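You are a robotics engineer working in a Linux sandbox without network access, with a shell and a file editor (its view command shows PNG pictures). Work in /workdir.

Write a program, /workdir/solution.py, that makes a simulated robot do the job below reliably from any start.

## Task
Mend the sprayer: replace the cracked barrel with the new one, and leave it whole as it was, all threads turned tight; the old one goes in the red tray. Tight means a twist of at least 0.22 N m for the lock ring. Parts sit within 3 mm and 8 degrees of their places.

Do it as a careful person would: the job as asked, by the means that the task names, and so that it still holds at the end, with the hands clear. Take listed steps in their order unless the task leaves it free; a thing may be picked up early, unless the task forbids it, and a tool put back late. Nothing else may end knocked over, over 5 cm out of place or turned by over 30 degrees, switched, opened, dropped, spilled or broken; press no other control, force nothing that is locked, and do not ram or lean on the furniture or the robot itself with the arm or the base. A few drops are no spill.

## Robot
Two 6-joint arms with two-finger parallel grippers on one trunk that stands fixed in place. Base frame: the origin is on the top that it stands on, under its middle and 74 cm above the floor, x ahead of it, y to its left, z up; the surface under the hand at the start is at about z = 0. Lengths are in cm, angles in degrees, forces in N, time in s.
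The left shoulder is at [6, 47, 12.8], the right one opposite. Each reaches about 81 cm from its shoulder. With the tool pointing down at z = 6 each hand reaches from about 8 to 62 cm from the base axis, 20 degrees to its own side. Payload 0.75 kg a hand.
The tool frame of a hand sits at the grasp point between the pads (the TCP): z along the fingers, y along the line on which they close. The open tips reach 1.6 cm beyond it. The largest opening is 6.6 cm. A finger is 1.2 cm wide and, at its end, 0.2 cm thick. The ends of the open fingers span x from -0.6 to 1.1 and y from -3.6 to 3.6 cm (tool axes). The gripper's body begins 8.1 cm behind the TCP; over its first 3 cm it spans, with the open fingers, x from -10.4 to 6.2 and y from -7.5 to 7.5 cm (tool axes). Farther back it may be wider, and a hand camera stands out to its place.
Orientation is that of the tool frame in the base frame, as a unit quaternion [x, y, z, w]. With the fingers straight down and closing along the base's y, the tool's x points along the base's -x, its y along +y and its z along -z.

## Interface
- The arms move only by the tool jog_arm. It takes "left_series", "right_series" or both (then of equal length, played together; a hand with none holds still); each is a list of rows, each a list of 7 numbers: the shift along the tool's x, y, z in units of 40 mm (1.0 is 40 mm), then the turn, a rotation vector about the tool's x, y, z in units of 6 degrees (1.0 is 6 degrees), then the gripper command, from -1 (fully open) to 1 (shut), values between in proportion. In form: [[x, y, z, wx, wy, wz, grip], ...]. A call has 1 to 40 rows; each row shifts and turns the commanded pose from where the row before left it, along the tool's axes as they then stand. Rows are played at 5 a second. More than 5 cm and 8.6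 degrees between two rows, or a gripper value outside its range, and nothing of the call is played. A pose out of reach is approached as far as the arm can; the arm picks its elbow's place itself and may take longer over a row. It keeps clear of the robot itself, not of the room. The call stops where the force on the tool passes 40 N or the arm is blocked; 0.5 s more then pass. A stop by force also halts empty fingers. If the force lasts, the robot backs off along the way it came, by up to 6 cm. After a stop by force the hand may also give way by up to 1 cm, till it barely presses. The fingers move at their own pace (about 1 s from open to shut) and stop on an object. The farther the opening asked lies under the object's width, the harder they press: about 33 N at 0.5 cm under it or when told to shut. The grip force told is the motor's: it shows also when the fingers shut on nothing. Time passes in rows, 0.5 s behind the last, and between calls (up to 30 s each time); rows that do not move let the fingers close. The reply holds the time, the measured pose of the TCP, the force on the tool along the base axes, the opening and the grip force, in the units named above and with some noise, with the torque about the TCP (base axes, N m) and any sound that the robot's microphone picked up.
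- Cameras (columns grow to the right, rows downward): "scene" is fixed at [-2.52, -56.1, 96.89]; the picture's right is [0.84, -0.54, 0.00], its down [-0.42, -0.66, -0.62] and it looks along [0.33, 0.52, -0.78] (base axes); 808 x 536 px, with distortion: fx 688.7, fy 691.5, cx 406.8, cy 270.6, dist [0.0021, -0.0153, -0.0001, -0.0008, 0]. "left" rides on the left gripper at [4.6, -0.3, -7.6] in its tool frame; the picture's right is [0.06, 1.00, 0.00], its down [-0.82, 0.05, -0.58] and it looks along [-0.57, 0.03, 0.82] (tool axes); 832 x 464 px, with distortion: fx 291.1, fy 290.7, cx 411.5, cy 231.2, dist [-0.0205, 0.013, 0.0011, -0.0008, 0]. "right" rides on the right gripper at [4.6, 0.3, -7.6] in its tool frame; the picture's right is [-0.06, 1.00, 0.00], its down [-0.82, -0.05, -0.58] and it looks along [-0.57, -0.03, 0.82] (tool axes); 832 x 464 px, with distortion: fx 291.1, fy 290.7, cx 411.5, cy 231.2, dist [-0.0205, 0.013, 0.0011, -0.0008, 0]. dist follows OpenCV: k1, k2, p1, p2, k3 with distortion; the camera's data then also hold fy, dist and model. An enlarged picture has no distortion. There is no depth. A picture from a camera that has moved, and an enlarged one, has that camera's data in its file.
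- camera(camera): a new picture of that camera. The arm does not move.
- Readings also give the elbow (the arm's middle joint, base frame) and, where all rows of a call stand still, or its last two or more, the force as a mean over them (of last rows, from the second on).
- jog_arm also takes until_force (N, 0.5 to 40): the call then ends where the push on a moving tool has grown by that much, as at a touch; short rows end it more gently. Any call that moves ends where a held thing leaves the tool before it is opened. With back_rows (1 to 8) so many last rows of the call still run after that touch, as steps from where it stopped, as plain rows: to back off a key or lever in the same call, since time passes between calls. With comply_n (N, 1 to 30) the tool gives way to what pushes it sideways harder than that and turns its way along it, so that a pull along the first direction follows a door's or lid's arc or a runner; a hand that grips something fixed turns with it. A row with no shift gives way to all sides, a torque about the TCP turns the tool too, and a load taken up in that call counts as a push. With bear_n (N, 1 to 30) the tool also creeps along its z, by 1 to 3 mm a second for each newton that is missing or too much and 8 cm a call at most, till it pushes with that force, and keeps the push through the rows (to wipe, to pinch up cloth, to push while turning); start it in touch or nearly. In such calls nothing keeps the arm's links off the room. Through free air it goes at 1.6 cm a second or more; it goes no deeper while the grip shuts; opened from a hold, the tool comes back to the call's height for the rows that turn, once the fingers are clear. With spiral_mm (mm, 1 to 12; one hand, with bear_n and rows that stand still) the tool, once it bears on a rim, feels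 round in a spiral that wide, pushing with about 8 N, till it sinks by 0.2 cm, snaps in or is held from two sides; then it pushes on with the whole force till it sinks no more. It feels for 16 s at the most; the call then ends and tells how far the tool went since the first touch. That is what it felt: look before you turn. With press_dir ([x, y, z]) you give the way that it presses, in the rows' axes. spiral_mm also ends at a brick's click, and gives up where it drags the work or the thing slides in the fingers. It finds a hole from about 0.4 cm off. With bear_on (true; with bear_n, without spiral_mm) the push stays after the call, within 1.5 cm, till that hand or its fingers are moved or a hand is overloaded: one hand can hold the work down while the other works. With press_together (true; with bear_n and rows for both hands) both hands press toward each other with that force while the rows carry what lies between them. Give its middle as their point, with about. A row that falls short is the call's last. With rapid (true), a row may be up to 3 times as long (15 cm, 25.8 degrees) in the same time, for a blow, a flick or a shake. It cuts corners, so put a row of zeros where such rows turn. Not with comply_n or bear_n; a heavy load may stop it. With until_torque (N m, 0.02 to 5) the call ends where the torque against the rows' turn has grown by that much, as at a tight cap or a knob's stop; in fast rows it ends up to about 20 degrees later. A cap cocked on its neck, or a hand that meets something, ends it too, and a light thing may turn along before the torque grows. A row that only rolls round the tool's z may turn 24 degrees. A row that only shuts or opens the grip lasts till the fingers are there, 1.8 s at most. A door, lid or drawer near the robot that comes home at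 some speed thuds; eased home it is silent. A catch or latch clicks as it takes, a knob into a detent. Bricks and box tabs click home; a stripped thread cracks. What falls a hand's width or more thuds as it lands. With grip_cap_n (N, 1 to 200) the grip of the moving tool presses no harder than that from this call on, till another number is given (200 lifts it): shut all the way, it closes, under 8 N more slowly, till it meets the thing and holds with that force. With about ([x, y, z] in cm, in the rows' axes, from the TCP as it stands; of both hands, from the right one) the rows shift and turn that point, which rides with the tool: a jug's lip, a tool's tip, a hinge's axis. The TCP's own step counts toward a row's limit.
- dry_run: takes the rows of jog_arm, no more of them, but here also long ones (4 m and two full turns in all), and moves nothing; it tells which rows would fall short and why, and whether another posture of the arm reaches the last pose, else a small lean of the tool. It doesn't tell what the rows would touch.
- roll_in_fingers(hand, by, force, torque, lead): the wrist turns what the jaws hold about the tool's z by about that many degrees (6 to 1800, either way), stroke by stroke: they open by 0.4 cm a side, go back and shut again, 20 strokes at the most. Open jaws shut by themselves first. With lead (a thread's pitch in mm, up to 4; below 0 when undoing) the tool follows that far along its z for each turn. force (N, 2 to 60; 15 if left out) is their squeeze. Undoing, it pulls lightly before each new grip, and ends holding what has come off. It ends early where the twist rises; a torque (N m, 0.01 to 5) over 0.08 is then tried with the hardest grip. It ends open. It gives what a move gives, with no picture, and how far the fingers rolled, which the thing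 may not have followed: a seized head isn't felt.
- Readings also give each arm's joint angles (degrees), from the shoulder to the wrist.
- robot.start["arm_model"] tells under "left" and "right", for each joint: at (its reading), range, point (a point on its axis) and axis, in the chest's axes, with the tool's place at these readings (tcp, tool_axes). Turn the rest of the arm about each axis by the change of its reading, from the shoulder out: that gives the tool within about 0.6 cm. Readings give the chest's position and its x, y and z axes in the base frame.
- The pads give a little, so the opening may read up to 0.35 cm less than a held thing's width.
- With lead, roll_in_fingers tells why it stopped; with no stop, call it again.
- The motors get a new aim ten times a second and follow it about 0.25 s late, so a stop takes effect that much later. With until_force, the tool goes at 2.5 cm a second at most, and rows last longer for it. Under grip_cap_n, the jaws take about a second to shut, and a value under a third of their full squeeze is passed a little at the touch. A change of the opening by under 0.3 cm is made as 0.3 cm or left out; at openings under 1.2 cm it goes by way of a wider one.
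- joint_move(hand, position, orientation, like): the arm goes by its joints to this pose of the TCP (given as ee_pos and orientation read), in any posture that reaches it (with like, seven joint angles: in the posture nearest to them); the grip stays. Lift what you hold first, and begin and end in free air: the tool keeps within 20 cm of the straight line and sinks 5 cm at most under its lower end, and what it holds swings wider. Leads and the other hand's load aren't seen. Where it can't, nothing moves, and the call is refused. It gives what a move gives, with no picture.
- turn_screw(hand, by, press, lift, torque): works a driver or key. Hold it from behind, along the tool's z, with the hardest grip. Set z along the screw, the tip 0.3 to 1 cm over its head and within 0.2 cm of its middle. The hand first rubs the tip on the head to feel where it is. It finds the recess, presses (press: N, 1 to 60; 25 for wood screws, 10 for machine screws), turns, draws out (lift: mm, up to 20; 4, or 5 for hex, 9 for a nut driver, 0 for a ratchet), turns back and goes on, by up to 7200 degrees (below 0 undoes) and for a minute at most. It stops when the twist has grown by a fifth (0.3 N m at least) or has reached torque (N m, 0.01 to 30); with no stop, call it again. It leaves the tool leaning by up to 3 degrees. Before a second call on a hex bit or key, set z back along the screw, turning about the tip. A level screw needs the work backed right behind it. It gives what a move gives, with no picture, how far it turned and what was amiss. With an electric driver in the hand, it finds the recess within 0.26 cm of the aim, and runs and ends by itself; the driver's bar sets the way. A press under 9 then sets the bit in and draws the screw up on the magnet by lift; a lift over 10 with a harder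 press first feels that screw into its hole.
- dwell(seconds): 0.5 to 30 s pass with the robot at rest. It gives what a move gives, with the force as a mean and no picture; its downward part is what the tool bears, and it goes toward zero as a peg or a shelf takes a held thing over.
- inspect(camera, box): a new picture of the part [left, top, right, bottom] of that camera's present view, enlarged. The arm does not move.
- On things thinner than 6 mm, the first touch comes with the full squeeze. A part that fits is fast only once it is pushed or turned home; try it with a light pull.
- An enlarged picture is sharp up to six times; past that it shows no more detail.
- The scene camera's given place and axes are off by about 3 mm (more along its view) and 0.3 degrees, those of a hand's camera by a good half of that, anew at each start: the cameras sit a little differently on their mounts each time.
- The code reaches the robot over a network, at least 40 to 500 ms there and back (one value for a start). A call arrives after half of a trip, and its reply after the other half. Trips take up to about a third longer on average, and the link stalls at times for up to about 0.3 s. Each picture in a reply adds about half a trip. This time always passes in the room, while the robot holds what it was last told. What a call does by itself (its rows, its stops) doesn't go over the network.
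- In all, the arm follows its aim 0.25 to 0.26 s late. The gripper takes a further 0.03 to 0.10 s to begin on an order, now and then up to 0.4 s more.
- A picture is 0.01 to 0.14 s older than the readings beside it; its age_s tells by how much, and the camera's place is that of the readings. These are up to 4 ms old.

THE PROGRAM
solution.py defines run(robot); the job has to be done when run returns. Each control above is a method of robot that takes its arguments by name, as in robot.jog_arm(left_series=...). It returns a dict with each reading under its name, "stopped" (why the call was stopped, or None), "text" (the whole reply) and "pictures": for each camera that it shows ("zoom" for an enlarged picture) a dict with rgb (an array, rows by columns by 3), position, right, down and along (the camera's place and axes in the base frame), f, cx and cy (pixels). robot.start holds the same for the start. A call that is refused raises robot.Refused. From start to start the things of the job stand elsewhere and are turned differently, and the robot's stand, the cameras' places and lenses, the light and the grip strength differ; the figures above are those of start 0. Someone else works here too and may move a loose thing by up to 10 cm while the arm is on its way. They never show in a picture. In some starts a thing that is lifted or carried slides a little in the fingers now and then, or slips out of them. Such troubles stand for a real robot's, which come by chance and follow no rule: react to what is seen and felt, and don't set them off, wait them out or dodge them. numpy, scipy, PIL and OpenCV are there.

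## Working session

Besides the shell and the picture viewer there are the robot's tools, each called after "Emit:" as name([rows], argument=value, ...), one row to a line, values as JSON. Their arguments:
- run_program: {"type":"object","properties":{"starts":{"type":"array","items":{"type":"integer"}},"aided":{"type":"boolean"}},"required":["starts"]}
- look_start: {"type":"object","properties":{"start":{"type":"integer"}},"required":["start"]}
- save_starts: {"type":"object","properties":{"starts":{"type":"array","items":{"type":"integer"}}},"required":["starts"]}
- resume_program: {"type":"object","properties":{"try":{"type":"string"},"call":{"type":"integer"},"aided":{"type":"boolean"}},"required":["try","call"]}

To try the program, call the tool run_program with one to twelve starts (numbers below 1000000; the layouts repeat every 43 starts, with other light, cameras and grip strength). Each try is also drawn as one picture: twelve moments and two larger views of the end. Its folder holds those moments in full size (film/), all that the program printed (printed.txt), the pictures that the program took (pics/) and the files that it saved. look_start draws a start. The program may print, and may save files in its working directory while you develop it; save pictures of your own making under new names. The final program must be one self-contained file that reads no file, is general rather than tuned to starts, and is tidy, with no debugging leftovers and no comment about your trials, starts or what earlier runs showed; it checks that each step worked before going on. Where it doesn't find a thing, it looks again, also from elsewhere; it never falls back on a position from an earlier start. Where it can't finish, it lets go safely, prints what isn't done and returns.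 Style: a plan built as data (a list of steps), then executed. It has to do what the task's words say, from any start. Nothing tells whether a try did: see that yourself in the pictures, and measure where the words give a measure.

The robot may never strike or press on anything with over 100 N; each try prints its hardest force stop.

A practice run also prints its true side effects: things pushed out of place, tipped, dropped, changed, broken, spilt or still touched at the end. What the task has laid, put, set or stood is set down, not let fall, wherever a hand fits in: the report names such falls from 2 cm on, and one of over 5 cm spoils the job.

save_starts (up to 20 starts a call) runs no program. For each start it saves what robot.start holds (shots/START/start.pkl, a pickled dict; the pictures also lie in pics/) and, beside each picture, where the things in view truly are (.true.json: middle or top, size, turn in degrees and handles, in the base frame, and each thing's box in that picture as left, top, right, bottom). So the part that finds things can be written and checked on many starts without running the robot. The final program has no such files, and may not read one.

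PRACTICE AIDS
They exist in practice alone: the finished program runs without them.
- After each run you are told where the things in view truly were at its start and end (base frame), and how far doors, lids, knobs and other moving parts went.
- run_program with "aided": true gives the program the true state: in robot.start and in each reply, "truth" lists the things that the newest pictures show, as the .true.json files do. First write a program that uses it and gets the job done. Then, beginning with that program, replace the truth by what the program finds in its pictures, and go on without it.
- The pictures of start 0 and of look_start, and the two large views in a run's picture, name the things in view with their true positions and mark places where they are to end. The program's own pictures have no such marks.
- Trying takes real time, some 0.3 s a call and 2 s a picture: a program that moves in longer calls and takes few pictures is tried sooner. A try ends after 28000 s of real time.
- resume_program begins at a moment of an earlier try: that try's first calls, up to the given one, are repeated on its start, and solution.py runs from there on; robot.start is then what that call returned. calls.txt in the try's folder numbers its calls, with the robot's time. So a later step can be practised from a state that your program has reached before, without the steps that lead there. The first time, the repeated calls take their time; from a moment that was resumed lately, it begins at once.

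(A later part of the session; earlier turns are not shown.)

Emit:
run_program(starts=[227,228,229,230,231,232,233,234,235,236,242,245], aided=true)

```text
start 227: the program ran to its end; ended at 656 s after 364 calls; force stops 0; side effects: none; picture: runs/045_start227/film.png
truly, at the start (base frame, cm): hand sprayer middle [30.2, -7.3, 7.9], turned -149.0 degrees; barrel middle [37.1, -21.5, 5.3], turned -96.0 degrees; dosing cup middle [30.3, -7.3, 18.5], turned -149.0 degrees; lock ring middle [30.3, -7.3, 15.9], turned -149.0 degrees; scrap top [28.0, 12.0, 0.4], turned -98.0 degrees; trap funnel middle [27.9, -45.0, 2.2], turned -90.0 degrees; leaflet middle [58.6, -13.1, 13.3], turned -90.0 degrees; trap roof middle [43.4, -45.0, 0.9], turned -90.0 degrees; leaflet middle [62.5, 46.0, 69.3], turned -90.0 degrees
truly, at the end (base frame, cm): hand sprayer middle [29.1, -6.8, 7.9], turned -148.0 degrees; dosing cup middle [29.2, -6.8, 18.5], turned -149.0 degrees; lock ring middle [29.2, -6.8, 15.9], turned 176.0 degrees; cracked barrel middle [25.9, 12.2, 5.7], turned -53.0 degrees; scrap top [28.0, 12.0, 0.4], turned -98.0 degrees; trap funnel middle [27.9, -45.0, 2.2], turned -90.0 degrees; trap bucket middle [34.4, -60.0, 4.3], turned -90.0 degrees; trap roof middle [43.4, -45.0, 0.9], turned -90.0 degrees; leaflet middle [61.5, -60.0, 13.3], turned -90.0 degrees; lure basket middle [28.9, -77.5, 2.2], turned -90.0 degrees
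put on the dosing cup: the dosing cup isn't where it was

start 228: the program ran to its end; ended at 550 s after 311 calls; force stops 0; side effects: none; picture: runs/045_start228/film.png
truly, at the start (base frame, cm): hand sprayer middle [28.3, 10.2, 7.9], turned -99.0 degrees; barrel middle [28.9, -13.5, 5.3], turned -73.0 degrees; dosing cup middle [28.3, 10.3, 18.5], turned -99.0 degrees; lock ring middle [28.3, 10.3, 15.9], turned -99.0 degrees; scrap top [27.5, 31.4, 0.4], turned -123.0 degrees; trap bucket middle [34.4, -40.0, 4.3], turned -90.0 degrees; lure basket middle [28.9, -57.5, 2.2], turned -90.0 degrees; red tray middle [27.5, 31.4, 1.2], turned -123.0 degrees; trap funnel middle [27.9, -25.0, 2.2], turned -90.0 degrees; leaflet middle [61.5, -40.0, 13.3], turned -90.0 degrees; trap roof middle [43.4, -25.0, 0.9], turned -90.0 degrees; leaflet middle [59.4, 4.6, 13.3], turned -89.0 degrees
truly, at the end (base frame, cm): hand sprayer middle [28.9, 9.2, 7.9], turned -99.0 degrees; dosing cup middle [28.9, 9.3, 18.5], turned -100.0 degrees; lock ring middle [28.9, 9.3, 15.9], turned -119.0 degrees; cracked barrel middle [26.6, 32.1, 5.7], turned -78.0 degrees; scrap top [27.5, 31.4, 0.4], turned -123.0 degrees; trap bucket middle [34.4, -40.0, 4.3], turned -90.0 degrees; lure basket middle [28.9, -57.5, 2.2], turned -90.0 degrees; red tray middle [27.5, 31.4, 1.2], turned -123.0 degrees; trap funnel middle [27.9, -25.0, 2.2], turned -90.0 degrees; leaflet middle [61.5, -40.0, 13.3], turned -90.0 degrees; trap roof middle [43.4, -25.0, 0.9], turned -90.0 degrees

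start 229: the program ran to its end; ended at 576 s after 306 calls; force stops 0; side effects: none; picture: runs/045_start229/film.png
truly, at the start (base frame, cm): hand sprayer middle [27.3, -1.8, 7.9], turned -97.0 degrees; barrel middle [4.3, -9.9, 5.3], turned 109.0 degrees; dosing cup middle [27.3, -1.7, 18.5], turned -97.0 degrees; lock ring middle [27.3, -1.7, 15.9], turned -97.0 degrees; scrap top [17.9, 24.6, 0.4], turned -102.0 degrees; trap bucket middle [24.4, -50.0, 4.3], turned -90.0 degrees; leaflet middle [51.5, -50.0, 13.3], turned -90.0 degrees; leaflet middle [48.7, -0.8, 13.3], turned -93.0 degrees; trap roof middle [33.4, -35.0, 0.9], turned -90.0 degrees; trap funnel middle [17.9, -35.0, 2.2], turned -90.0 degrees; red tray middle [17.9, 24.6, 1.2], turned -102.0 degrees
truly, at the end (base frame, cm): hand sprayer middle [28.3, -0.7, 7.9], turned -95.0 degrees; dosing cup middle [28.4, -0.6, 18.5], turned -95.0 degrees; lock ring middle [28.3, -0.6, 15.9], turned -126.0 degrees; cracked barrel middle [18.0, 24.4, 5.7], turned -85.0 degrees; scrap top [17.9, 24.6, 0.4], turned -102.0 degrees; trap bucket middle [24.4, -50.0, 4.3], turned -90.0 degrees; leaflet middle [51.5, -50.0, 13.3], turned -90.0 degrees; trap funnel middle [17.9, -35.0, 2.2], turned -90.0 degrees; trap roof middle [33.4, -35.0, 0.9], turned -90.0 degrees; lure basket middle [18.9, -67.5, 2.2], turned -90.0 degrees; red tray middle [17.9, 24.6, 1.2], turned -102.0 degrees

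start 230: the program ran to its end; ended at 736 s after 354 calls; force stops 0; side effects: none; picture: runs/045_start230/film.png
truly, at the start (base frame, cm): hand sprayer middle [17.6, -1.2, 7.9], turned -19.0 degrees; barrel middle [8.0, -15.1, 5.3], turned 177.0 degrees; dosing cup middle [17.5, -1.2, 18.5], turned -19.0 degrees; lock ring middle [17.5, -1.2, 15.9], turned -19.0 degrees; scrap top [24.8, 22.2, 0.4], turned -73.0 degrees; trap bucket middle [24.4, -50.0, 4.3], turned -90.0 degrees; leaflet middle [51.5, -50.0, 13.3], turned -90.0 degrees; leaflet middle [48.1, 10.9, 13.3], turned -93.0 degrees; red tray middle [24.8, 22.2, 1.2], turned -73.0 degrees; trap roof middle [33.4, -35.0, 0.9], turned -90.0 degrees; trap funnel middle [17.9, -35.0, 2.2], turned -90.0 degrees; lure basket middle [18.9, -67.5, 2.2], turned -90.0 degrees
truly, at the end (base frame, cm): hand sprayer middle [17.5, -1.3, 7.9], turned -17.0 degrees; dosing cup middle [17.4, -1.3, 18.5], turned -17.0 degrees; lock ring middle [17.4, -1.2, 15.9], turned -22.0 degrees; cracked barrel middle [24.8, 22.0, 5.7], turned -27.0 degrees; scrap top [24.8, 22.2, 0.4], turned -73.0 degrees; trap bucket middle [24.4, -50.0, 4.3], turned -90.0 degrees; leaflet middle [51.5, -50.0, 13.3], turned -90.0 degrees; trap funnel middle [17.9, -35.0, 2.2], turned -90.0 degrees; trap roof middle [33.4, -35.0, 0.9], turned -90.0 degrees; lure basket middle [18.9, -67.5, 2.2], turned -90.0 degrees; red tray middle [24.8, 22.2, 1.2], turned -73.0 degrees

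start 231: the program ran to its end; ended at 583 s after 325 calls; force stops 0; side effects: none; picture: runs/045_start231/film.png
truly, at the start (base frame, cm): hand sprayer middle [35.1, 7.8, 7.9], turned -136.0 degrees; barrel middle [30.3, -9.3, 5.8], turned 89.0 degrees; dosing cup middle [35.2, 7.9, 18.5], turned -136.0 degrees; lock ring middle [35.2, 7.9, 15.9], turned -136.0 degrees; scrap top [26.6, 27.8, 0.4], turned -89.0 degrees; trap bucket middle [34.4, -45.0, 4.3], turned -90.0 degrees; red tray middle [26.6, 27.8, 1.2], turned -89.0 degrees; lure basket middle [28.9, -62.5, 2.2], turned -90.0 degrees; trap funnel middle [27.9, -30.0, 2.2], turned -90.0 degrees; trap roof middle [43.4, -30.0, 0.9], turned -90.0 degrees; leaflet middle [61.5, -45.0, 13.3], turned -90.0 degrees; leaflet middle [59.2, 8.6, 13.3], turned -92.0 degrees
truly, at the end (base frame, cm): hand sprayer middle [35.5, 7.5, 7.9], turned -137.0 degrees; dosing cup middle [35.5, 7.6, 18.5], turned -137.0 degrees; lock ring middle [35.6, 7.5, 15.9], turned -160.0 degrees; cracked barrel middle [26.6, 27.7, 5.7], turned -133.0 degrees; scrap top [26.6, 27.8, 0.4], turned -89.0 degrees; trap bucket middle [34.4, -45.0, 4.3], turned -90.0 degrees; lure basket middle [28.9, -62.5, 2.2], turned -90.0 degrees; trap funnel middle [27.9, -30.0, 2.2], turned -90.0 degrees; red tray middle [26.6, 27.8, 1.2], turned -89.0 degrees; trap roof middle [43.4, -30.0, 0.9], turned -90.0 degrees; leaflet middle [61.5, -45.0, 13.3], turned -90.0 degrees

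start 232: the program ran to its end; ended at 732 s after 334 calls; force stops 0; side effects: none; picture: runs/045_start232/film.png
truly, at the start (base frame, cm): hand sprayer middle [24.2, -0.4, 7.9], turned -119.0 degrees; barrel middle [28.2, -27.3, 2.0], turned -180.0 degrees; dosing cup middle [24.3, -0.3, 18.5], turned -119.0 degrees; lock ring middle [24.3, -0.3, 15.9], turned -119.0 degrees; scrap top [13.6, 22.7, 0.4], turned -58.0 degrees; trap bucket middle [24.4, -50.0, 4.3], turned -90.0 degrees; leaflet middle [51.5, -50.0, 13.3], turned -90.0 degrees; trap roof middle [33.4, -35.0, 0.9], turned -90.0 degrees; trap funnel middle [17.9, -35.0, 2.2], turned -90.0 degrees; leaflet middle [50.7, 7.3, 13.3], turned -91.0 degrees; red tray middle [13.6, 22.7, 1.2], turned -58.0 degrees; lure basket middle [18.9, -67.5, 2.2], turned -90.0 degrees
truly, at the end (base frame, cm): hand sprayer middle [23.2, -0.2, 7.9], turned -116.0 degrees; dosing cup middle [23.2, -0.1, 18.5], turned -116.0 degrees; lock ring middle [23.3, -0.1, 15.9], turned -146.0 degrees; cracked barrel middle [13.7, 22.7, 5.7], turned -102.0 degrees; scrap top [13.6, 22.7, 0.4], turned -58.0 degrees; trap bucket middle [24.4, -50.0, 4.3], turned -90.0 degrees; leaflet middle [51.5, -50.0, 13.3], turned -90.0 degrees; trap funnel middle [17.9, -35.0, 2.2], turned -90.0 degrees; trap roof middle [33.4, -35.0, 0.9], turned -90.0 degrees; lure basket middle [18.9, -67.5, 2.2], turned -90.0 degrees; leaflet middle [52.5, 56.0, 69.3], turned -90.0 degrees; red tray middle [13.6, 22.7, 1.2], turned -58.0 degrees
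bring the new barrel within reach: the right arm finds no clear way to [-4.4 18.4 10.2]

start 233: the program ran to its end; ended at 550 s after 313 calls; force stops 0; side effects: none; picture: runs/045_start233/film.png
truly, at the start (base frame, cm): hand sprayer middle [30.2, -5.1, 7.9], turned -98.0 degrees; barrel middle [35.1, -21.7, 5.3], turned -139.0 degrees; dosing cup middle [30.2, -4.9, 18.5], turned -98.0 degrees; lock ring middle [30.2, -4.9, 15.9], turned -98.0 degrees; scrap top [20.3, 15.9, 0.4], turned -81.0 degrees; red tray middle [20.3, 15.9, 1.2], turned -81.0 degrees; trap funnel middle [22.9, -35.0, 2.2], turned -90.0 degrees; leaflet middle [53.2, 2.2, 13.3], turned -85.0 degrees; trap roof middle [38.4, -35.0, 0.9], turned -90.0 degrees; trap bucket middle [29.4, -50.0, 4.3], turned -90.0 degrees
truly, at the end (base frame, cm): hand sprayer middle [29.2, -5.5, 7.9], turned -97.0 degrees; dosing cup middle [29.2, -5.3, 18.5], turned -97.0 degrees; lock ring middle [29.2, -5.4, 15.9], turned -117.0 degrees; cracked barrel middle [20.2, 15.8, 5.7], turned -95.0 degrees; scrap top [20.3, 15.9, 0.4], turned -81.0 degrees; trap bucket middle [29.4, -50.0, 4.3], turned -90.0 degrees; trap funnel middle [22.9, -35.0, 2.2], turned -90.0 degrees; trap roof middle [38.4, -35.0, 0.9], turned -90.0 degrees; leaflet middle [56.5, -50.0, 13.3], turned -90.0 degrees; lure basket middle [23.9, -67.5, 2.2], turned -90.0 degrees

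start 234: the program ran to its end; ended at 569 s after 295 calls; force stops 0; side effects: none; picture: runs/045_start234/film.png
truly, at the start (base frame, cm): hand sprayer middle [31.2, 5.1, 7.9], turned -98.0 degrees; barrel middle [17.9, 2.3, 5.3], turned 142.0 degrees; dosing cup middle [31.2, 5.3, 18.5], turned -98.0 degrees; lock ring middle [31.2, 5.3, 15.9], turned -98.0 degrees; scrap top [23.8, 30.5, 0.4], turned -106.0 degrees; trap bucket middle [24.4, -45.0, 4.3], turned -90.0 degrees; leaflet middle [51.5, -45.0, 13.3], turned -90.0 degrees; red tray middle [23.8, 30.5, 1.2], turned -106.0 degrees; trap roof middle [33.4, -30.0, 0.9], turned -90.0 degrees; trap funnel middle [17.9, -30.0, 2.2], turned -90.0 degrees; leaflet middle [50.3, 7.4, 13.3], turned -93.0 degrees
truly, at the end (base frame, cm): hand sprayer middle [31.1, 5.6, 7.9], turned -98.0 degrees; dosing cup middle [31.1, 5.7, 18.5], turned -98.0 degrees; lock ring middle [31.1, 5.8, 15.9], turned -128.0 degrees; cracked barrel middle [23.7, 30.6, 5.7], turned -90.0 degrees; scrap top [23.8, 30.5, 0.4], turned -106.0 degrees; trap bucket middle [24.4, -45.0, 4.3], turned -90.0 degrees; leaflet middle [51.5, -45.0, 13.3], turned -90.0 degrees; lure basket middle [18.9, -62.5, 2.2], turned -90.0 degrees; trap funnel middle [17.9, -30.0, 2.2], turned -90.0 degrees; red tray middle [23.8, 30.5, 1.2], turned -106.0 degrees; trap roof middle [33.4, -30.0, 0.9], turned -90.0 degrees

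start 235: the program ran to its end; ended at 595 s after 327 calls; force stops 0; side effects: none; picture: runs/045_start235/film.png
truly, at the start (base frame, cm): hand sprayer middle [24.1, -11.8, 7.9], turned -132.0 degrees; barrel middle [30.4, -36.5, 1.7], turned 4.0 degrees; dosing cup middle [24.2, -11.7, 18.5], turned -132.0 degrees; lock ring middle [24.2, -11.7, 15.9], turned -132.0 degrees; scrap top [30.2, 13.8, 0.4], turned -118.0 degrees; trap funnel middle [22.8, -45.1, 2.2], turned -91.0 degrees; trap bucket middle [29.4, -60.0, 4.3], turned -90.0 degrees; trap roof middle [38.4, -45.0, 0.9], turned -90.0 degrees; leaflet middle [56.5, -60.0, 13.3], turned -90.0 degrees; leaflet middle [57.5, 46.0, 69.3], turned -90.0 degrees; lure basket middle [23.9, -77.5, 2.2], turned -90.0 degrees
truly, at the end (base frame, cm): hand sprayer middle [24.5, -11.8, 7.9], turned -132.0 degrees; dosing cup middle [24.6, -11.7, 18.5], turned -132.0 degrees; lock ring middle [24.5, -11.7, 15.9], turned -117.0 degrees; cracked barrel middle [27.9, 16.8, 5.7], turned -132.0 degrees; trap funnel middle [22.8, -45.1, 2.2], turned -91.0 degrees; trap bucket middle [29.4, -60.0, 4.3], turned -90.0 degrees; trap roof middle [38.4, -45.0, 0.9], turned -90.0 degrees; leaflet middle [56.5, -60.0, 13.3], turned -90.0 degrees; leaflet middle [57.5, 46.0, 69.3], turned -90.0 degrees; lure basket middle [23.9, -77.5, 2.2], turned -90.0 degrees
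put on the lock ring: the lock ring isn't where it was

start 236: the program ran to its end; ended at 1745 s after 662 calls; force stops 0; side effects: none; picture: runs/045_start236/film.png
truly, at the start (base frame, cm): hand sprayer middle [22.5, -16.4, 7.9], turned -88.0 degrees; barrel middle [37.8, -8.3, 5.3], turned 67.0 degrees; dosing cup middle [22.5, -16.3, 18.5], turned -88.0 degrees; lock ring middle [22.5, -16.3, 15.9], turned -88.0 degrees; scrap top [24.4, 7.7, 0.4], turned -88.0 degrees; trap funnel middle [27.9, -45.0, 2.2], turned -90.0 degrees; trap roof middle [43.4, -45.0, 0.9], turned -90.0 degrees; trap bucket middle [34.4, -60.0, 4.3], turned -90.0 degrees
truly, at the end (base frame, cm): hand sprayer middle [10.8, 4.9, 7.9], turned -98.0 degrees; barrel middle [19.9, 21.4, 5.3], turned 71.0 degrees; pump plunger middle [27.4, 35.6, 4.5], turned -44.0 degrees; dosing cup middle [34.0, 23.7, 2.1], turned -45.0 degrees; lock ring middle [10.8, 5.0, 16.5], turned 15.0 degrees; cracked barrel middle [10.9, 5.0, 12.6], turned -98.0 degrees; scrap top [26.9, 7.6, 0.4], turned -84.0 degrees; trap funnel middle [27.9, -45.0, 2.2], turned -90.0 degrees; trap bucket middle [34.4, -60.0, 4.3], turned -90.0 degrees; trap roof middle [43.4, -45.0, 0.9], turned -90.0 degrees; leaflet middle [61.5, -60.0, 13.3], turned -90.0 degrees; lure basket middle [28.9, -77.5, 2.2], turned -90.0 degrees
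bring the new barrel within reach: the left arm was stopped: stopped in row 6 (left hand): the held thing left the tool; the commanded pose is now the measured one
unscrew the lock ring: the left arm was stopped: stopped in row 8 (left hand): the held thing left the tool; the commanded pose is now the measured one
unscrew the lock ring: the lock ring is nowhere to be seen
unscrew the lock ring: the lock ring is nowhere to be seen
unscrew the lock ring: the lock ring is nowhere to be seen
unscrew the lock ring: the lock ring is nowhere to be seen
unscrew the lock ring: the lock ring is nowhere to be seen
not done: unscrew the lock ring; put the cracked barrel in the red tray; put in the new barrel; put on the lock ring; turn the lock ring tight; put in the plunger; put on the dosing cup; slide the sprayer back and see that it is whole; see that the cracked barrel is still in the tray; take the hands clear

start 242: the program ran to its end; ended at 590 s after 314 calls; force stops 0; side effects: none; picture: runs/045_start242/film.png
truly, at the start (base frame, cm): hand sprayer middle [31.5, 7.5, 7.9], turned -20.0 degrees; barrel middle [19.6, -13.3, 5.3], turned 145.0 degrees; dosing cup middle [31.4, 7.6, 18.5], turned -20.0 degrees; lock ring middle [31.4, 7.6, 15.9], turned -20.0 degrees; scrap top [32.6, 28.1, 0.4], turned -112.0 degrees; trap bucket middle [34.4, -40.0, 4.3], turned -90.0 degrees; lure basket middle [28.9, -57.5, 2.2], turned -90.0 degrees; red tray middle [32.6, 28.1, 1.2], turned -112.0 degrees; trap funnel middle [27.9, -25.0, 2.2], turned -90.0 degrees; leaflet middle [60.1, 22.7, 13.3], turned -86.0 degrees; leaflet middle [61.5, -40.0, 13.3], turned -90.0 degrees; trap roof middle [43.4, -25.0, 0.9], turned -90.0 degrees
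truly, at the end (base frame, cm): hand sprayer middle [31.7, 7.0, 7.9], turned -22.0 degrees; dosing cup middle [31.6, 7.1, 18.5], turned -22.0 degrees; lock ring middle [31.6, 7.1, 15.9], turned -38.0 degrees; cracked barrel middle [31.3, 28.3, 5.7], turned 22.0 degrees; scrap top [32.6, 28.1, 0.4], turned -112.0 degrees; trap bucket middle [34.4, -40.0, 4.3], turned -90.0 degrees; lure basket middle [28.9, -57.5, 2.2], turned -90.0 degrees; trap funnel middle [27.9, -25.0, 2.2], turned -90.0 degrees; red tray middle [32.6, 28.1, 1.2], turned -112.0 degrees; leaflet middle [61.5, -40.0, 13.3], turned -90.0 degrees; trap roof middle [43.4, -25.0, 0.9], turned -90.0 degrees

start 245: the program ran to its end; ended at 648 s after 316 calls; force stops 0; side effects: none; picture: runs/045_start245/film.png
truly, at the start (base frame, cm): hand sprayer middle [21.2, -6.0, 7.9], turned -92.0 degrees; barrel middle [8.9, -13.9, 5.3], turned 25.0 degrees; dosing cup middle [21.2, -5.9, 18.5], turned -92.0 degrees; lock ring middle [21.2, -5.9, 15.9], turned -92.0 degrees; scrap top [18.8, 14.0, 0.4], turned -88.0 degrees; trap bucket middle [24.4, -50.0, 4.3], turned -90.0 degrees; leaflet middle [51.5, -50.0, 13.3], turned -90.0 degrees; trap roof middle [33.4, -35.0, 0.9], turned -90.0 degrees; trap funnel middle [17.9, -35.0, 2.2], turned -90.0 degrees; lure basket middle [18.9, -67.5, 2.2], turned -90.0 degrees; leaflet middle [52.5, 56.0, 69.3], turned -90.0 degrees
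truly, at the end (base frame, cm): hand sprayer middle [22.3, -6.4, 7.9], turned -93.0 degrees; dosing cup middle [22.3, -6.2, 18.5], turned -93.0 degrees; lock ring middle [22.3, -6.2, 15.9], turned -123.0 degrees; cracked barrel middle [18.7, 15.6, 5.7], turned -133.0 degrees; scrap top [18.9, 14.2, 0.4], turned -89.0 degrees; trap bucket middle [24.4, -50.0, 4.3], turned -90.0 degrees; leaflet middle [51.5, -50.0, 13.3], turned -90.0 degrees; trap funnel middle [17.9, -35.0, 2.2], turned -90.0 degrees; trap roof middle [33.4, -35.0, 0.9], turned -90.0 degrees; lure basket middle [18.9, -67.5, 2.2], turned -90.0 degrees; leaflet middle [52.5, 56.0, 69.3], turned -90.0 degrees
put on the lock ring: the lock ring isn't where it was
```

```bash
cd /workdir; awk '/STEP 6/,0' runs/045_start236/trace.txt | cut -c1-260 | head -120; grep -n "PRINT\|STEP" runs/045_start236/trace.txt | cut -c1-200
```

```text
108  201.2  === STEP 6 unscrew the lock ring real 310 s
108  201.2  unscrew
108  201.2   look_for lock ring
108  201.2   grip_in_sprayer lock ring -150
108  201.2    hold_sprayer
109  208.5    travel L <[ 9.2   4.86 21.8 ] y-55 t179.6> off [0.08 0.45 0.25] 1.3 q [-86.  12.  76.   2.  93. 148.]
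110  208.5    locate sprayer m0.95 q0.95 s0.89 [9.38 4.67 7.73] y-90.8 t0.9 TRUE [9.4, 5.2, 7.9] y-91 t0
112  210.2    locate sprayer m0.95 q0.95 s0.90 [9.36 4.72 7.74] y-90.9 t0.9 TRUE [9.4, 5.2, 7.9] y-91 t0
114  213.4    settle L 1 calls off [ 0.07 -0.   -0.13] 0.1
115  214.8    shut L [200] None [ 9.26  4.92 16.35] w5.34 F[  1.3 -11.6  -0.5] tw0.09 q6 148.3
116  217.4   roll L [-30 3.00] False [ 8.91  4.93 16.37] w5.23 F[-0.3 -5.7 -0.6] tw-0.06 q6 119.1
117  221.6   roll L [-250 14.00] False [ 9.06  4.98 16.57] w5.23 F[ 0.4 -8.3 -0.2] tw-0.02 q6 -131.1
118  222.6   open L [] None [ 9.18  4.99 16.57] w6.59 F[-0.1 -2.4 -1. ] tw-0.04 q6 -131.1
120  228.3   roll L [280.91] False [ 9.19  4.91 21.78] w6.59 F[-0.6 -9.   0.4] tw0.03 q6 149.5
120  228.3   grip_in_sprayer lock ring -150
120  228.3    hold_sprayer
121  229.1    travel L <[ 9.25  4.94 21.8 ] y-55 t179.1> off [-0.08 -0.   -0.  ] 0.8 q [-86.  12.  77.   1.  90. 149.]
122  229.1    locate sprayer m0.94 q0.94 s0.90 [9.01 4.73 7.75] y-87.5 t0.8 TRUE [9.1, 5.1, 7.9] y-87 t0
124  230.9    locate sprayer m0.95 q0.95 s0.89 [9.04 4.68 7.74] y-87.5 t0.8 TRUE [9.1, 5.1, 7.9] y-87 t0
126  233.9    settle L 1 calls off [-0.04  0.01  0.03] 0.2
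127  235.6    shut L [200] None [ 8.88  4.9  16.62] w5.38 F[ 0.  -3.8  7.1] tw0.04 q6 148.1
128  238.2   roll L [-30 3.00] False [ 8.86  4.87 16.64] w5.38 F[-0.2 -2.7  4.8] tw-0.07 q6 118.8
129  242.4   roll L [-250 14.00] False [ 9.02  4.88 16.75] w5.38 F[-0.7  5.1  3.4] tw-0.08 q6 -131.3
130  243.4   open L [] None [ 9.02  4.87 16.65] w6.59 F[-1.2 -2.8  3.9] tw-0.00 q6 -131.6
132  249.0   roll L [281.61] False [ 9.06  4.74 21.76] w6.59 F[ 0.  -4.8 -2.5] tw-0.01 q6 149.7
132  249.0   grip_in_sprayer lock ring -150
132  249.0    hold_sprayer
133  249.8    travel L <[ 8.94  4.89 21.8 ] y-55 t179.2> off [ 0.02 -0.14 -0.03] 0.2 q [-86.  12.  76.   1.  91. 149.]
134  249.8    locate sprayer m0.97 q0.97 s0.90 [9.06 4.66 7.72] y-87.5 t0.9 TRUE [9.1, 5.1, 7.9] y-87 t0
136  251.4    locate sprayer m0.95 q0.95 s0.89 [9.02 4.68 7.75] y-87.6 t0.8 TRUE [9.1, 5.1, 7.9] y-88 t0
138  254.6    settle L 1 calls off [0.02 0.07 0.22] 0.3
139  256.3    shut L [200] None [ 8.87  4.93 17.07] w5.38 F[ 0.5 -0.6  6.2] tw0.01 q6 147.9
140  258.9   roll L [-30 3.00] False [ 8.85  4.89 17.08] w5.38 F[-0.6  2.3  4.2] tw-0.09 q6 118.6
141  263.1   roll L [-250 14.00] False [ 9.02  4.87 17.18] w5.38 F[1.1 4.3 5.1] tw-0.08 q6 -131.5
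141  263.1   ring_comes_off
143  265.3    locate sprayer m0.88 q0.94 s0.53 [9.   4.66 7.73] y-87.8 t0.7 TRUE [9.1, 5.1, 7.9] y-88 t0
143  265.3    hold q0.91 s0.76 /1 foot [-0.03 -0.03  2.08] axis [ -0.39   0.04 -57.3 ] mid [ 9.    5.08 17.41] TRUE [9.0, 5.4, 17.6] y40 t0 h 16.29
143  265.3   lift_out lock ring
143  265.3    eases_to 18.00 0.10
145  269.0     bear L [4.00 2.13] 2.19 [ 8.93  5.07 20.68] w5.38 F[ 0.9 -2.2 -6. ] tw-0.03 q6 -151.7
146  270.2   park L
147  273.1       NOTE jog_arm ['stopped in row 8 (left hand): the held thing left the tool; the commanded pose is now the measured one']
147  273.1     TROUBLE the left arm was stopped: stopped in row 8 (left hand): the held thing left the tool; the commanded pose is now the measured one
147  273.1  PRINT unscrew the lock ring: the left arm was stopped: stopped in row 8 (left hand): the held thing left the tool; the commanded pose is now the measured one
147  273.1  recover
148  274.7   open L [] None [23.5  13.12 21.17] w6.59 F[-0.6  0.7  0. ] tw-0.01 q6 -109.6
148  274.7  === STEP 6 unscrew the lock ring real 434 s
148  274.7  unscrew
148  274.7   look_for lock ring
148  274.7    find lock ring
149  279.1     travel L <[18.02 23.78 21.  ] y117 t180.0> off [ 0.14 -0.1   0.04] 0.5 q [-63. -18. 112.   0.  86.  -0.]
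150  279.1      hunt lock ring q0.72 s0.47 <[52.79  6.45 -0.04] y-0 t0.3> 1.1s
150  279.1     locate lock ring m0.00 q0.00 s0.00 [0.  0.  1.3] y0.0 t0.0 TRUE [10.6, 5.5, 16.6] y15 t2
151  283.6     travel L <[11.83 15.75 21.  ] y167 t180.0> off [-0.18  0.65  0.  ] 0.4 q [-80.  -9. 104.   0.  86. -67.]
152  283.6      hunt lock ring q0.82 s0.32 <[35.14 51.83  2.69] y-34 t88.6> 1.9s
152  283.6     locate lock ring m0.00 q0.00 s0.00 [0.  0.  1.3] y0.0 t0.0 TRUE [10.6, 5.5, 16.6] y15 t2
153  290.4     travel L <[28.16 24.2  21.  ] y67 t180.0> off [-0.21 -0.21 -0.15] 0.6 q [-46.  -8. 103.  -1.  85.  66.]
154  290.4      hunt lock ring q0.98 s0.63 <[35.32 -6.79  2.62] y6 t85.8> 2.6s
154  290.4     locate lock ring m0.00 q0.00 s0.00 [0.  0.  1.3] y0.0 t0.0 TRUE [10.7, 5.5, 16.6] y15 t2
155  298.1     travel L <[29. 47. 33.] y180 t180.0> off [ 0.19 -0.18 -0.38] 0.9 q [  0. -21.  92.  -1. 109.   0.]
156  298.1      hunt lock ring q0.74 s0.64 <[22.32 18.57  0.11] y0 t1.2> 2.1s
156  298.1     locate lock ring m0.76 q0.80 s0.62 [22.04 18.1   1.57] y0.8 t4.5 TRUE [10.7, 5.5, 16.6] y15 t2
157  305.1     travel L <[21.19 30.07 21.  ] y94 t180.0> off [0.29 0.15 0.18] 1.2 q [-48. -24. 117.   1.  88.  37.]
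158  305.1      hunt lock ring q0.95 s0.65 <[44.51  3.17  2.56] y33 t85.0> 2.4s
158  305.1     locate lock ring m0.23 q0.33 s0.35 [20.79 15.7   1.85] y0.7 t1.3 TRUE [10.7, 5.5, 16.6] y15 t2
159  311.6     travel L <[10.26 20.39 21.  ] y169 t180.0> off [-0.14  0.57 -0.2 ] 0.8 q [-81. -18. 112.   1.  86. -70.]
160  311.6      hunt lock ring q0.83 s0.28 <[32.93 57.39  2.74] y-32 t88.7> 1.9s
160  311.6     locate lock ring m0.12 q0.14 s0.52 [21.34 18.76  1.63] y0.7 t0.2 TRUE [10.7, 5.5, 16.6] y15 t2
161  318.3     travel L <[26.33 29.31 21.  ] y69 t180.0> off [-0.38 -0.29 -0.25] 0.8 q [-41. -17. 112.  -1.  85.  70.]
162  318.3      hunt lock ring q0.96 s0.50 <[36.6  -2.2   2.79] y7 t93.5> 2.3s
162  318.3     locate lock ring m0.20 q0.26 s0.45 [19.45 19.87  1.36] y0.7 t1.0 TRUE [10.7, 5.5, 16.6] y15 t2
163  324.2     travel L <[22.91 10.87 21.  ] y115 t180.0> off [0.24 0.11 0.28] 0.3 q [-65.   8.  83.   0.  89.   0.]
164  324.2      hunt lock ring q0.94 s0.12 <[16.21 -3.32  2.8 ] y41 t89.9> 2.5s
164  324.2     locate lock ring m0.19 q0.19 s1.00 [21.23 13.91  1.34] y0.7 t0.7 TRUE [10.7, 5.5, 16.6] y15 t2
165  329.2     travel L <[20.71  0.87 21.  ] y108 t180.0> off [ 0.22 -0.08 -0.13] 0.4 q [-72.  27.  56.   0.  98.  -0.]
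166  329.2      hunt lock ring q0.63 s0.58 <[ 29.33 -40.43   2.42] y-72 t88.6> 2.4s
166  329.2     locate lock ring m0.00 q0.00 s0.00 [0.  0.  1.3] y0.0 t0.0 TRUE [10.7, 5.5, 16.6] y15 t2
167  335.9     travel L <[19.71 32.67 21.  ] y134 t180.0> off [-0.12 -0.23 -0.01] 0.5 q [-47. -30. 122.  -0.  89.   0.]
168  335.9      hunt lock ring q0.53 s0.39 <[19.18 20.15  2.32] y-180 t179.8> 1.4s
168  335.9     locate lock ring m0.36 q0.61 s0.29 [19.31 19.79  0.54] y-179.3 t178.0 TRUE [10.7, 5.5, 16.6] y15 t2
169  342.2     travel L <[10.83 -2.06 21.  ] y96 t180.0> off [ 0.29  0.21 -0.04] 0.5 q [-84.  28.  53.   0.  99.   0.]
170  342.2      hunt lock ring q0.72 s0.53 <[ 33.04 -25.17   2.54] y166 t88.6> 1.9s
170  342.2     locate lock ring m0.00 q0.00 s0.00 [0.  0.  1.3] y0.0 t0.0 TRUE [10.7, 5.5, 16.6] y15 t2
171  347.8     travel L <[ 9.57 29.75 21.  ] y102 t180.0> off [ 0.   -0.24  0.1 ] 0.2 q [-79. -35. 124.  -0.  90.  -0.]
172  347.8      hunt lock ring q0.86 s0.33 <[51.6  22.9   2.66] y-100 t88.1> 1.9s
172  347.8     locate lock ring m0.06 q0.10 s0.21 [21.02 19.71  1.58] y0.7 t0.2 TRUE [10.7, 5.5, 16.6] y15 t2
173  354.0     travel L <[34.02  4.98 21.  ] y124 t180.0> off [ 0.09  0.12 -0.02] 0.3 q [-56.  32.  46.  -0. 102.   0.]
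174  354.0      hunt lock ring q0.60 s1.00 <[ 53.55 -22.79   2.98] y-59 t90.6> 2.7s
174  354.0     locate lock ring m0.00 q0.00 s0.00 [0.  0.  1.3] y0.0 t0.0 TRUE [10.7, 5.5, 16.6] y15 t2
175  359.5     travel L <[34.7  23.59 21.  ] y141 t180.0> off [-0.1  -0.09 -0.59] 0.9 q [-39.   3.  91.  -0.  87.   0.]
176  359.5      hunt lock ring q0.66 s1.00 <[53.97 -9.74  2.97] y-38 t89.7> 2.2s
176  359.5     locate lock ring m0.17 q0.19 s0.86 [22.63 14.4   1.79] y0.7 t1.2 TRUE [10.7, 5.5, 16.6] y15 t2
177  365.7     travel L <[16.11 45.62 21.  ] y172 t180.0> off [0.23 0.1  0.1 ] 1.7 q [ -5. -51. 132.  -1.  98.   2.]
178  365.7      hunt lock ring q0.68 s0.15 <[12.56  9.09  2.75] y-22 t89.8> 2.0s
178  365.7     locate lock ring m0.23 q0.27 s0.51 [20.47 20.15  1.4 ] y0.7 t0.7 TRUE [10.7, 5.5, 16.6] y15 t1
179  372.0     travel L <[12.88 56.34 21.  ] y-126 t180.0> off [-0.51 -0.2  -0.31] 0.6 q [ 55. -48. 132.  -0.  97.   2.]
180  372.0      hunt lock ring q0.78 s0.28 <[47.44 46.99  2.57] y64 t88.8> 1.4s
180  372.0     locate lock ring m0.00 q0.00 s0.00 [0.  0.  1.3] y0.0 t0.0 TRUE [10.7, 5.5, 16.6] y15 t1
181  379.8     travel L <[16.04  1.03 21.  ] y175 t180.0> off [ 0.55  0.56 -1.04] 1.9 q [-77.  23.  63.   0.  96. -73.]
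182  379.8      hunt lock ring q0.84 s0.26 <[35.2  42.29  2.75] y-28 t89.8> 1.8s
182  379.8     locate lock ring m0.18 q0.24 s0.47 [20.45 22.23  1.72] y0.7 t0.9 TRUE [10.7, 5.5, 16.6] y15 t1
183  385.4     travel L <[16.85 -0.75 21.  ] y118 t180.0> off [ 0.05 -0.16  0.21] 0.6 q [-77.  28.  53.   0.  99. -15.]
184  385.4      hunt lock ring q0.96 s0.64 <[ 51.47 -18.62   2.65] y56 t85.5> 2.3s
184  385.4     locate lock ring m0.00 q0.00 s0.00 [0.  0.  1.3] y0.0 t0.0 TRUE [10.7, 5.5, 16.6] y15 t1
185  392.1     travel L <[16.34 21.15 21.  ] y-166 t180.0> off [ 0.09 -0.27 -0.26] 1.0 q [-68. -14. 110.  -0.  85. -81.]
186  392.1      hunt lock ring q0.75 s0.21 <[25.64 10.69  2.79] y-141 t91.3> 1.7s
186  392.1     locate lock ring m0.11 q0.15 s0.35 [21.25 21.46  1.47] y0.7 t0.3 TRUE [10.7, 5.5, 16.6] y15 t1
187  398.2     travel L <[ 8.77 -2.44 21.  ] y106 t180.0> off [0.39 0.23 0.26] 1.0 q [-86.  29.  52.   0. 100. -13.]
188  398.2      hunt lock ring q0.79 s0.48 <[ 40.5  -26.67   2.58] y179 t178.5> 1.1s
188  398.2     locate lock ring m0.00 q0.00 s0.00 [0.  0.  1.3] y0.0 t0.0 TRUE [10.7, 5.5, 16.6] y15 t1
189  403.2     travel L <[ 0.61 21.77 21.  ] y162 t180.0> off [ 0.09 -0.27 -0.07] 0.6 q [-102.  -18.  113.    0.   86.  -83.]
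190  403.2      hunt lock ring q0.70 s0.34 <[29.38 52.71  2.67] y128 t89.4> 1.1s
190  403.2     locate lock ring m0.22 q0.26 s0.51 [21.58 20.8   1.37] y0.7 t0.7 TRUE [10.7, 5.5, 16.6] y15 t1
191  408.3     travel L <[31.57  3.02 21.  ] y134 t180.0> off [-0.09  0.32 -0.12] 0.8 q [-59.  33.  46.  -1. 102. -14.]
192  408.3      hunt lock ring q0.70 s0.73 <[ 38.28 -23.71   2.55] y-90 t89.3> 1.4s
192  408.3     locate lock ring m0.00 q0.00 s0.00 [0.  0.  1.3] y0.0 t0.0 TRUE [10.7, 5.5, 16.6] y15 t1
193  413.2     travel L <[32.78 11.74 21.  ] y-159 t180.0> off [ 0.15 -0.37 -0.84] 1.1 q [-53.  18.  71.  -0.  92. -73.]
194  413.2      hunt lock ring q0.79 s0.53 <[32.86 48.46  2.51] y3 t84.3> 1.1s
194  413.2     locate lock ring m0.14 q0.28 s0.15 [18.9  21.73  1.65] y0.7 t0.7 TRUE [10.7, 5.5, 16.6] y15 t1
195  417.5     travel L <[20.65 34.51 21.  ] y-128 t180.0> off [-0.02  0.12  0.35] 1.3 q [-40. -33. 123.  -1.  89. -92.]
2:  0    0.0  === STEP 0 look over the table real 1 s
27: 13   30.0  PRINT done: look over the table
28: 13   30.0  === STEP 1 choose a place to work real 76 s
30: 13   30.0  PRINT done: choose a place to work
31: 13   30.0  === STEP 2 bring the new barrel within reach real 80 s
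45: 24   49.8  PRINT bring the new barrel within reach: the left arm was stopped: stopped in row 6 (left hand): the held thing left the tool; the commanded pose is now the measured one
54: 30   61.1  === STEP 2 bring the new barrel within reach real 106 s
79: 52   99.4  PRINT done: bring the new barrel within reach
80: 52   99.4  === STEP 3 slide the sprayer there and steady it real 139 s
97: 69  130.8  PRINT done: slide the sprayer there and steady it
98: 69  130.8  === STEP 4 take off the dosing cup real 183 s
120: 88  163.4  PRINT done: take off the dosing cup
121: 88  163.4  === STEP 5 take out the plunger real 251 s
144:108  201.2  PRINT done: take out the plunger
145:108  201.2  === STEP 6 unscrew the lock ring real 310 s
188:147  273.1  PRINT unscrew the lock ring: the left arm was stopped: stopped in row 8 (left hand): the held thing left the tool; the commanded pose is now the measured one
191:148  274.7  === STEP 6 unscrew the lock ring real 434 s
345:248  559.0  PRINT unscrew the lock ring: the lock ring is nowhere to be seen
348:250  563.8  === STEP 6 unscrew the lock ring real 1037 s
502:350  840.8  PRINT unscrew the lock ring: the lock ring is nowhere to be seen
505:352  845.0  === STEP 6 unscrew the lock ring real 1661 s
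659:452 1129.9  PRINT unscrew the lock ring: the lock ring is nowhere to be seen
662:454 1134.1  === STEP 6 unscrew the lock ring real 2369 s
816:554 1411.9  PRINT unscrew the lock ring: the lock ring is nowhere to be seen
819:556 1416.5  === STEP 6 unscrew the lock ring real 3055 s
973:656 1727.9  PRINT unscrew the lock ring: the lock ring is nowhere to be seen
981:662 1745.3  PRINT not done: unscrew the lock ring; put the cracked barrel in the red tray; put in the new barrel; put on the lock ring; turn the lock ring tight; put in the plunger; put on the dos
```

```bash
cd /workdir; awk '/STEP 2/,/STEP 3/' runs/045_start236/trace.txt | cut -c1-220; echo; awk '/STEP 2/,/STEP 3/' runs/045_start232/trace.txt | cut -c1-220
```

```text
 13   30.0  === STEP 2 bring the new barrel within reach real 80 s
 13   30.0  bring new barrel
 13   30.0   take_for new barrel <bound method Handling.parking of <<run_path>.Job object at 0x7f197aafde80>>
 13   30.0    pick_up L new barrel <[38.72 -8.37 -0.73] y-60 t0.0> <[-0.2   0.   11.14] y180 t155.0>
 14   35.8     travel R <[ 29. -47.  33.] y180 t180.0> off [ 0.16  0.13 -0.16] 0.7 q [ -0. -21.  92.   1. 109.  -0.]
 15   40.0     travel L <[37.14 -5.63 16.76] y120 t155.0> off [ 0.09  0.29 -0.2 ] 1.5 q [-59.  37.  50.   1.  69.   1.]
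 16   40.0     locate new barrel m0.98 q1.00 s1.00 [37.71 -9.15  5.02] y-60.1 t0.5 TRUE [37.8, -8.3, 5.3] y67 t0
 17   40.0     locate new barrel m0.99 q1.00 s1.00 [37.7  -9.14  5.03] y-60.1 t0.4 TRUE [37.8, -8.3, 5.3] y67 t0
 19   43.4     settle L 1 calls off [ 0.06 -0.   -0.  ] 0.1
 20   43.4     locate new barrel m1.00 q1.00 s1.00 [37.67 -9.11  5.14] y-60.1 t0.4 TRUE [37.8, -8.3, 5.3] y67 t0
 22   46.3     settle L 1 calls off [-0.02 -0.09 -0.03] 0.1
 23   47.7     shut L [200] None [37.64 -9.2  10.99] w2.85 F[-8.5 15.1  0. ] tw-0.06 q6 -0.7
 24   49.8       NOTE jog_arm ['stopped in row 6 (left hand): the held thing left the tool; the commanded pose is now the measured one']
 24   49.8     TROUBLE the left arm was stopped: stopped in row 6 (left hand): the held thing left the tool; the commanded pose is now the measured one
 24   49.8  PRINT bring the new barrel within reach: the left arm was stopped: stopped in row 6 (left hand): the held thing left the tool; the commanded pose is now the measured one
 24   49.8  recover
 25   51.4   open L [] None [37.45 -8.99 14.34] w6.59 F[-5.1  8.2 -2.7] tw-0.02 q6 -0.7
 27   54.2   open R [] None [ 29.02 -46.92  32.79] w6.59 F[ 0.4 -0.5  0.6] tw0.02 q6 -0.4
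 27   54.2   find sprayer
 28   58.5    travel L <[29. 47. 33.] y180 t180.0> off [-0.2   0.69  0.06] 2.4 q [  4. -22.  92.  -2. 109.   3.]
 29   61.1    travel R <[ 16.66 -27.11  27.  ] y-118 t180.0> off [ 0.09  0.05 -0.24] 0.9 q [ 62. -24. 106.  -1.  99.   0.]
 30   61.1    locate sprayer m0.95 q0.96 s1.00 [ 22.68 -16.88   7.93] y-88.3 t0.7 TRUE [22.5, -16.4, 7.9] y-88 t0
 30   61.1    errors R [ 0.04 -0.01 -0.13 -3.18  0.11  0.34]
 30   61.1  === STEP 2 bring the new barrel within reach real 106 s
 30   61.1  bring new barrel
 30   61.1   find new barrel
 31   63.9    travel R <[ 29.9  -18.37  26.  ] y-130 t180.0> off [-0.27 -0.13 -0.08] 0.3 q [50.  2. 81.  0. 97. -0.]
 32   63.9     hunt new barrel q0.99 s1.00 <[38.51 -8.23 -0.77] y0 t0.4> 1.3s
 32   63.9    locate new barrel m0.95 q0.99 s1.00 [38.52 -8.27  4.53] y0.1 t0.4 TRUE [37.6, -8.1, 5.3] y71 t0
 32   63.9   take_for new barrel <bound method Handling.parking of <<run_path>.Job object at 0x7f197aafde80>>
 32   63.9    pick_up L new barrel <[38.52 -8.27 -0.77] y-60 t0.0> <[-0.2   0.   11.14] y180 t155.0>
 33   68.5     travel R <[ 29. -47.  33.] y180 t180.0> off [ 0.49  0.08 -0.02] 0.9 q [ -1. -20.  91.   1. 109.  -0.]
 34   72.7     travel L <[36.93 -5.53 16.71] y120 t155.0> off [ 0.13  0.53 -0.33] 1.6 q [-59.  36.  51.   1.  69.   1.]
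 35   72.7     locate new barrel m0.98 q1.00 s1.00 [37.45 -8.91  5.01] y-59.9 t0.5 TRUE [37.6, -8.1, 5.3] y71 t0
 36   72.7     locate new barrel m0.99 q1.00 s1.00 [37.45 -8.9   5.03] y-59.9 t0.5 TRUE [37.6, -8.1, 5.3] y71 t0
 38   76.1     settle L 1 calls off [ 0.16 -0.02  0.  ] 0.2
 39   76.1     locate new barrel m1.00 q1.00 s1.00 [37.43 -8.82  5.11] y-59.9 t0.5 TRUE [37.6, -8.1, 5.3] y71 t0
 41   79.0     settle L 1 calls off [0.04 0.04 0.09] 0.2
 42   80.3     shut L [200] None [37.32 -8.66 11.05] w2.81 F[-8.2 16.  -0.6] tw-0.04 q6 -0.8
 43   82.2   park L
 44   86.2    travel L <[19.9  21.18 15.14] y120 t155.0> off [-0.09 -0.   -0.43] 0.4 q [-63. -25. 134.   2.  46.  -4.]
 45   86.2    hold q0.99 s0.88 /1 foot [ 4.56 -0.01 10.15] axis [-24.    -0.33 -52.03] mid [19.83 21.03  8.88] TRUE [19.7, 21.6, 8.9] y71 t0 h 3.56
 45   86.2    set_down L <[20. 21.  0.] y-60 t0.0>
 46   87.9     settle L 1 calls off [-0.06 -0.13  0.05] 0.3
 48   92.7     bear L [3.00 3.50] 1.04 [20.1  20.94 11.08] w2.81 F[ 0.2  0.7 10.4] tw0.08 q6 -2.3
 49   96.0     bear L [3.00 2.63] -0.00 [20.13 20.9  11.08] w2.81 F[-0.1  0.2 10. ] tw0.05 q6 -2.4
 50   97.2     open L [5.75] None [20.07 21.01 10.78] w5.69 F[-0.1 -0.5  3.9] tw0.02 q6 -2.4
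 52   99.4     locate new barrel m1.00 q1.00 s1.00 [20.09 20.79  5.15] y-60.1 t0.5 TRUE [19.9, 21.4, 5.3] y71 t0
 52   99.4  PRINT done: bring the new barrel within reach
 52   99.4  === STEP 3 slide the sprayer there and steady it real 139 s

 13   38.0  === STEP 2 bring the new barrel within reach real 121 s
 13   38.0  bring new barrel
 13   38.0   take_for new barrel <bound method Handling.parking of <<run_path>.Job object at 0x7fe22dfcde80>>
 13   38.0    let_go_of_sprayer
 13   38.0    pick_up R new barrel <[ 28.7  -21.95   0.43] y-81 t89.9> <[-0.73  0.    6.15] y180 t105.0>
 14   55.0     travel R <[ 29.94 -29.8    7.95] y99 t165.1> off [-0.15 -0.    0.19] 0.7 q [ 26.  -8. 130.  17.  55.  97.]
 15   55.0     locate new barrel m0.79 q0.85 s0.77 [ 28.29 -27.28   1.99] y-83.9 t86.9 TRUE [28.2, -27.3, 2.0] y-180 t84
 16   55.0     locate new barrel m0.80 q0.84 s0.77 [ 28.28 -27.25   2.05] y-83.9 t85.6 TRUE [28.2, -27.3, 2.0] y-180 t84
 18   64.8     settle R 1 calls off [ 0.05 -0.03  0.2 ] 0.2
 19   64.8     locate new barrel m0.78 q0.82 s0.79 [ 28.3  -27.21   2.03] y-82.5 t85.5 TRUE [28.2, -27.3, 2.0] y-180 t84
 21   71.3     settle R 1 calls off [0.07 0.   0.04] 0.1
 22   73.0     shut R [200] None [ 28.47 -27.99   2.78] w2.81 F[-1.7 -2.5  2.7] tw0.01 q6 107.7
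 23   75.0   park R
 23   75.0     TROUBLE the right arm finds no clear way to [-4.4 18.4 10.2]
 23   75.0  PRINT bring the new barrel within reach: the right arm finds no clear way to [-4.4 18.4 10.2]
 23   75.0  recover
 24   76.7   open L [] None [28.89 47.37 32.55] w6.59 F[-1.1 -0.5 -0.9] tw0.02 q6 1.3
 26   77.8   park R
 27   87.0    travel R <[11.63 -3.64 10.15] y-120 t105.0> off [0.38 0.24 0.47] 1.1 q [  98.   11.  138. -131.   53.  155.]
 28   87.0    hold q0.86 s0.63 /1 foot [ 5.76 -0.05  2.33] axis [-55.29   0.33 -15.05] mid [12.42 -2.76  9.76] TRUE [12.6, -3.1, 9.5] y-82 t4 h 4.32
 28   87.0    set_down R <[12. -3.  0.] y60 t0.0>
 29   89.6     settle R 1 calls off [-0.03  0.02  0.02] 0.3
 31   95.0     bear R [3.00 3.50] 0.76 [11.56 -3.53  6.41] w2.81 F[ 0.1 -2.8  4.8] tw0.01 q6 164.7
 32   96.8     open R [5.75] None [11.6  -3.56  6.39] w5.72 F[ 0.8 -0.5 -1.2] tw0.07 q6 164.5
 34   99.3     locate new barrel m0.81 q0.85 s0.97 [12.27 -2.68  5.58] y60.3 t1.9 TRUE [12.4, -3.3, 5.3] y-81 t0
 34   99.3   find sprayer
 35  107.0    travel R <[ 29. -47.  33.] y180 t180.0> off [ 0.34 -0.51 -0.82] 1.9 q [ -2. -20.  92.   1. 109.  -2.]
 36  110.3    travel L <[20.4  10.86 27.  ] y112 t180.0> off [ 0.28  0.01 -0.31] 1.2 q [-68.   7.  73.   0. 100.   0.]
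 37  110.3    locate sprayer m0.95 q0.95 s1.00 [24.76 -0.45  8.03] y-120.0 t0.7 TRUE [24.2, -0.4, 7.9] y-119 t0
 37  110.3    errors L [-0.09 -0.07 -0.31 -0.74 -3.03  2.4 ]
 37  110.3  === STEP 2 bring the new barrel within reach real 196 s
 37  110.3  bring new barrel
 37  110.3   take_for new barrel <bound method Handling.parking of <<run_path>.Job object at 0x7fe22dfcde80>>
 37  110.3    pick_up L new barrel <[12.27 -2.68  0.28] y60 t0.0> <[ 0.15  0.   10.9 ] y180 t180.0>
 38  116.8     travel L <[12.34 -2.55 18.18] y-120 t180.0> off [ 0.26 -0.23  0.19] 0.4 q [ -82.   31.   54.    0.   95. -143.]
 39  116.8     locate new barrel m0.92 q0.93 s1.00 [13.13 -3.57  5.21] y60.3 t0.7 TRUE [12.4, -3.3, 5.3] y-81 t0
 40  116.8     locate new barrel m0.95 q0.95 s1.00 [13.15 -3.57  5.19] y60.3 t0.7 TRUE [12.4, -3.3, 5.3] y-81 t0
 42  121.4     settle L 1 calls off [-0.04 -0.03 -0.26] 0.3
 43  121.4     locate new barrel m0.86 q0.86 s1.00 [13.14 -3.52  5.22] y60.3 t0.4 TRUE [12.4, -3.3, 5.3] y-81 t0
 45  125.2     settle L 1 calls off [ 0.02 -0.03 -0.01] 0.1
 46  126.9     shut L [200] None [13.21 -3.36 10.65] w2.84 F[-2.   2.3  4.7] tw-0.01 q6 -142.2
 47  128.9   park L
 48  134.5    travel L <[34.13 26.93 14.9 ] y150 t180.0> off [-0.07 -0.21  0.23] 1.7 q [-35.  -1. 106.  -2.  75.  -5.]
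 49  134.5    hold q0.98 s0.87 /1 foot [ 0.15 -0.02 10.64] axis [ -0.33   0.21 -57.3 ] mid [33.87 26.64  9.8 ] TRUE [32.8, 26.9, 9.8] y-168 t2 h 4.41
 49  134.5    set_down L <[34. 27.  0.] y-30 t0.0>
 50  137.0     settle L 1 calls off [0.06 0.   0.23] 0.4
 52  142.3     bear L [3.00 3.50] 1.16 [34.15 26.89 10.65] w2.81 F[ 0.7 -0.4  2.8] tw-0.01 q6 -5.6
 53  145.6     bear L [3.00 2.54] -0.00 [34.15 26.89 10.65] w2.81 F[ 0.9 -1.3  6.9] tw0.03 q6 -5.6
 54  147.1     open L [5.75] None [34.12 26.91 10.59] w5.80 F[-0.3 -0.4  2.7] tw0.02 q6 -5.6
 56  149.5     locate new barrel m0.95 q0.95 s1.00 [33.99 26.94  5.21] y-30.0 t0.6 TRUE [32.9, 27.2, 5.3] y-167 t0
 56  149.5  PRINT done: bring the new barrel within reach
 56  149.5  === STEP 3 slide the sprayer there and steady it real 226 s
```

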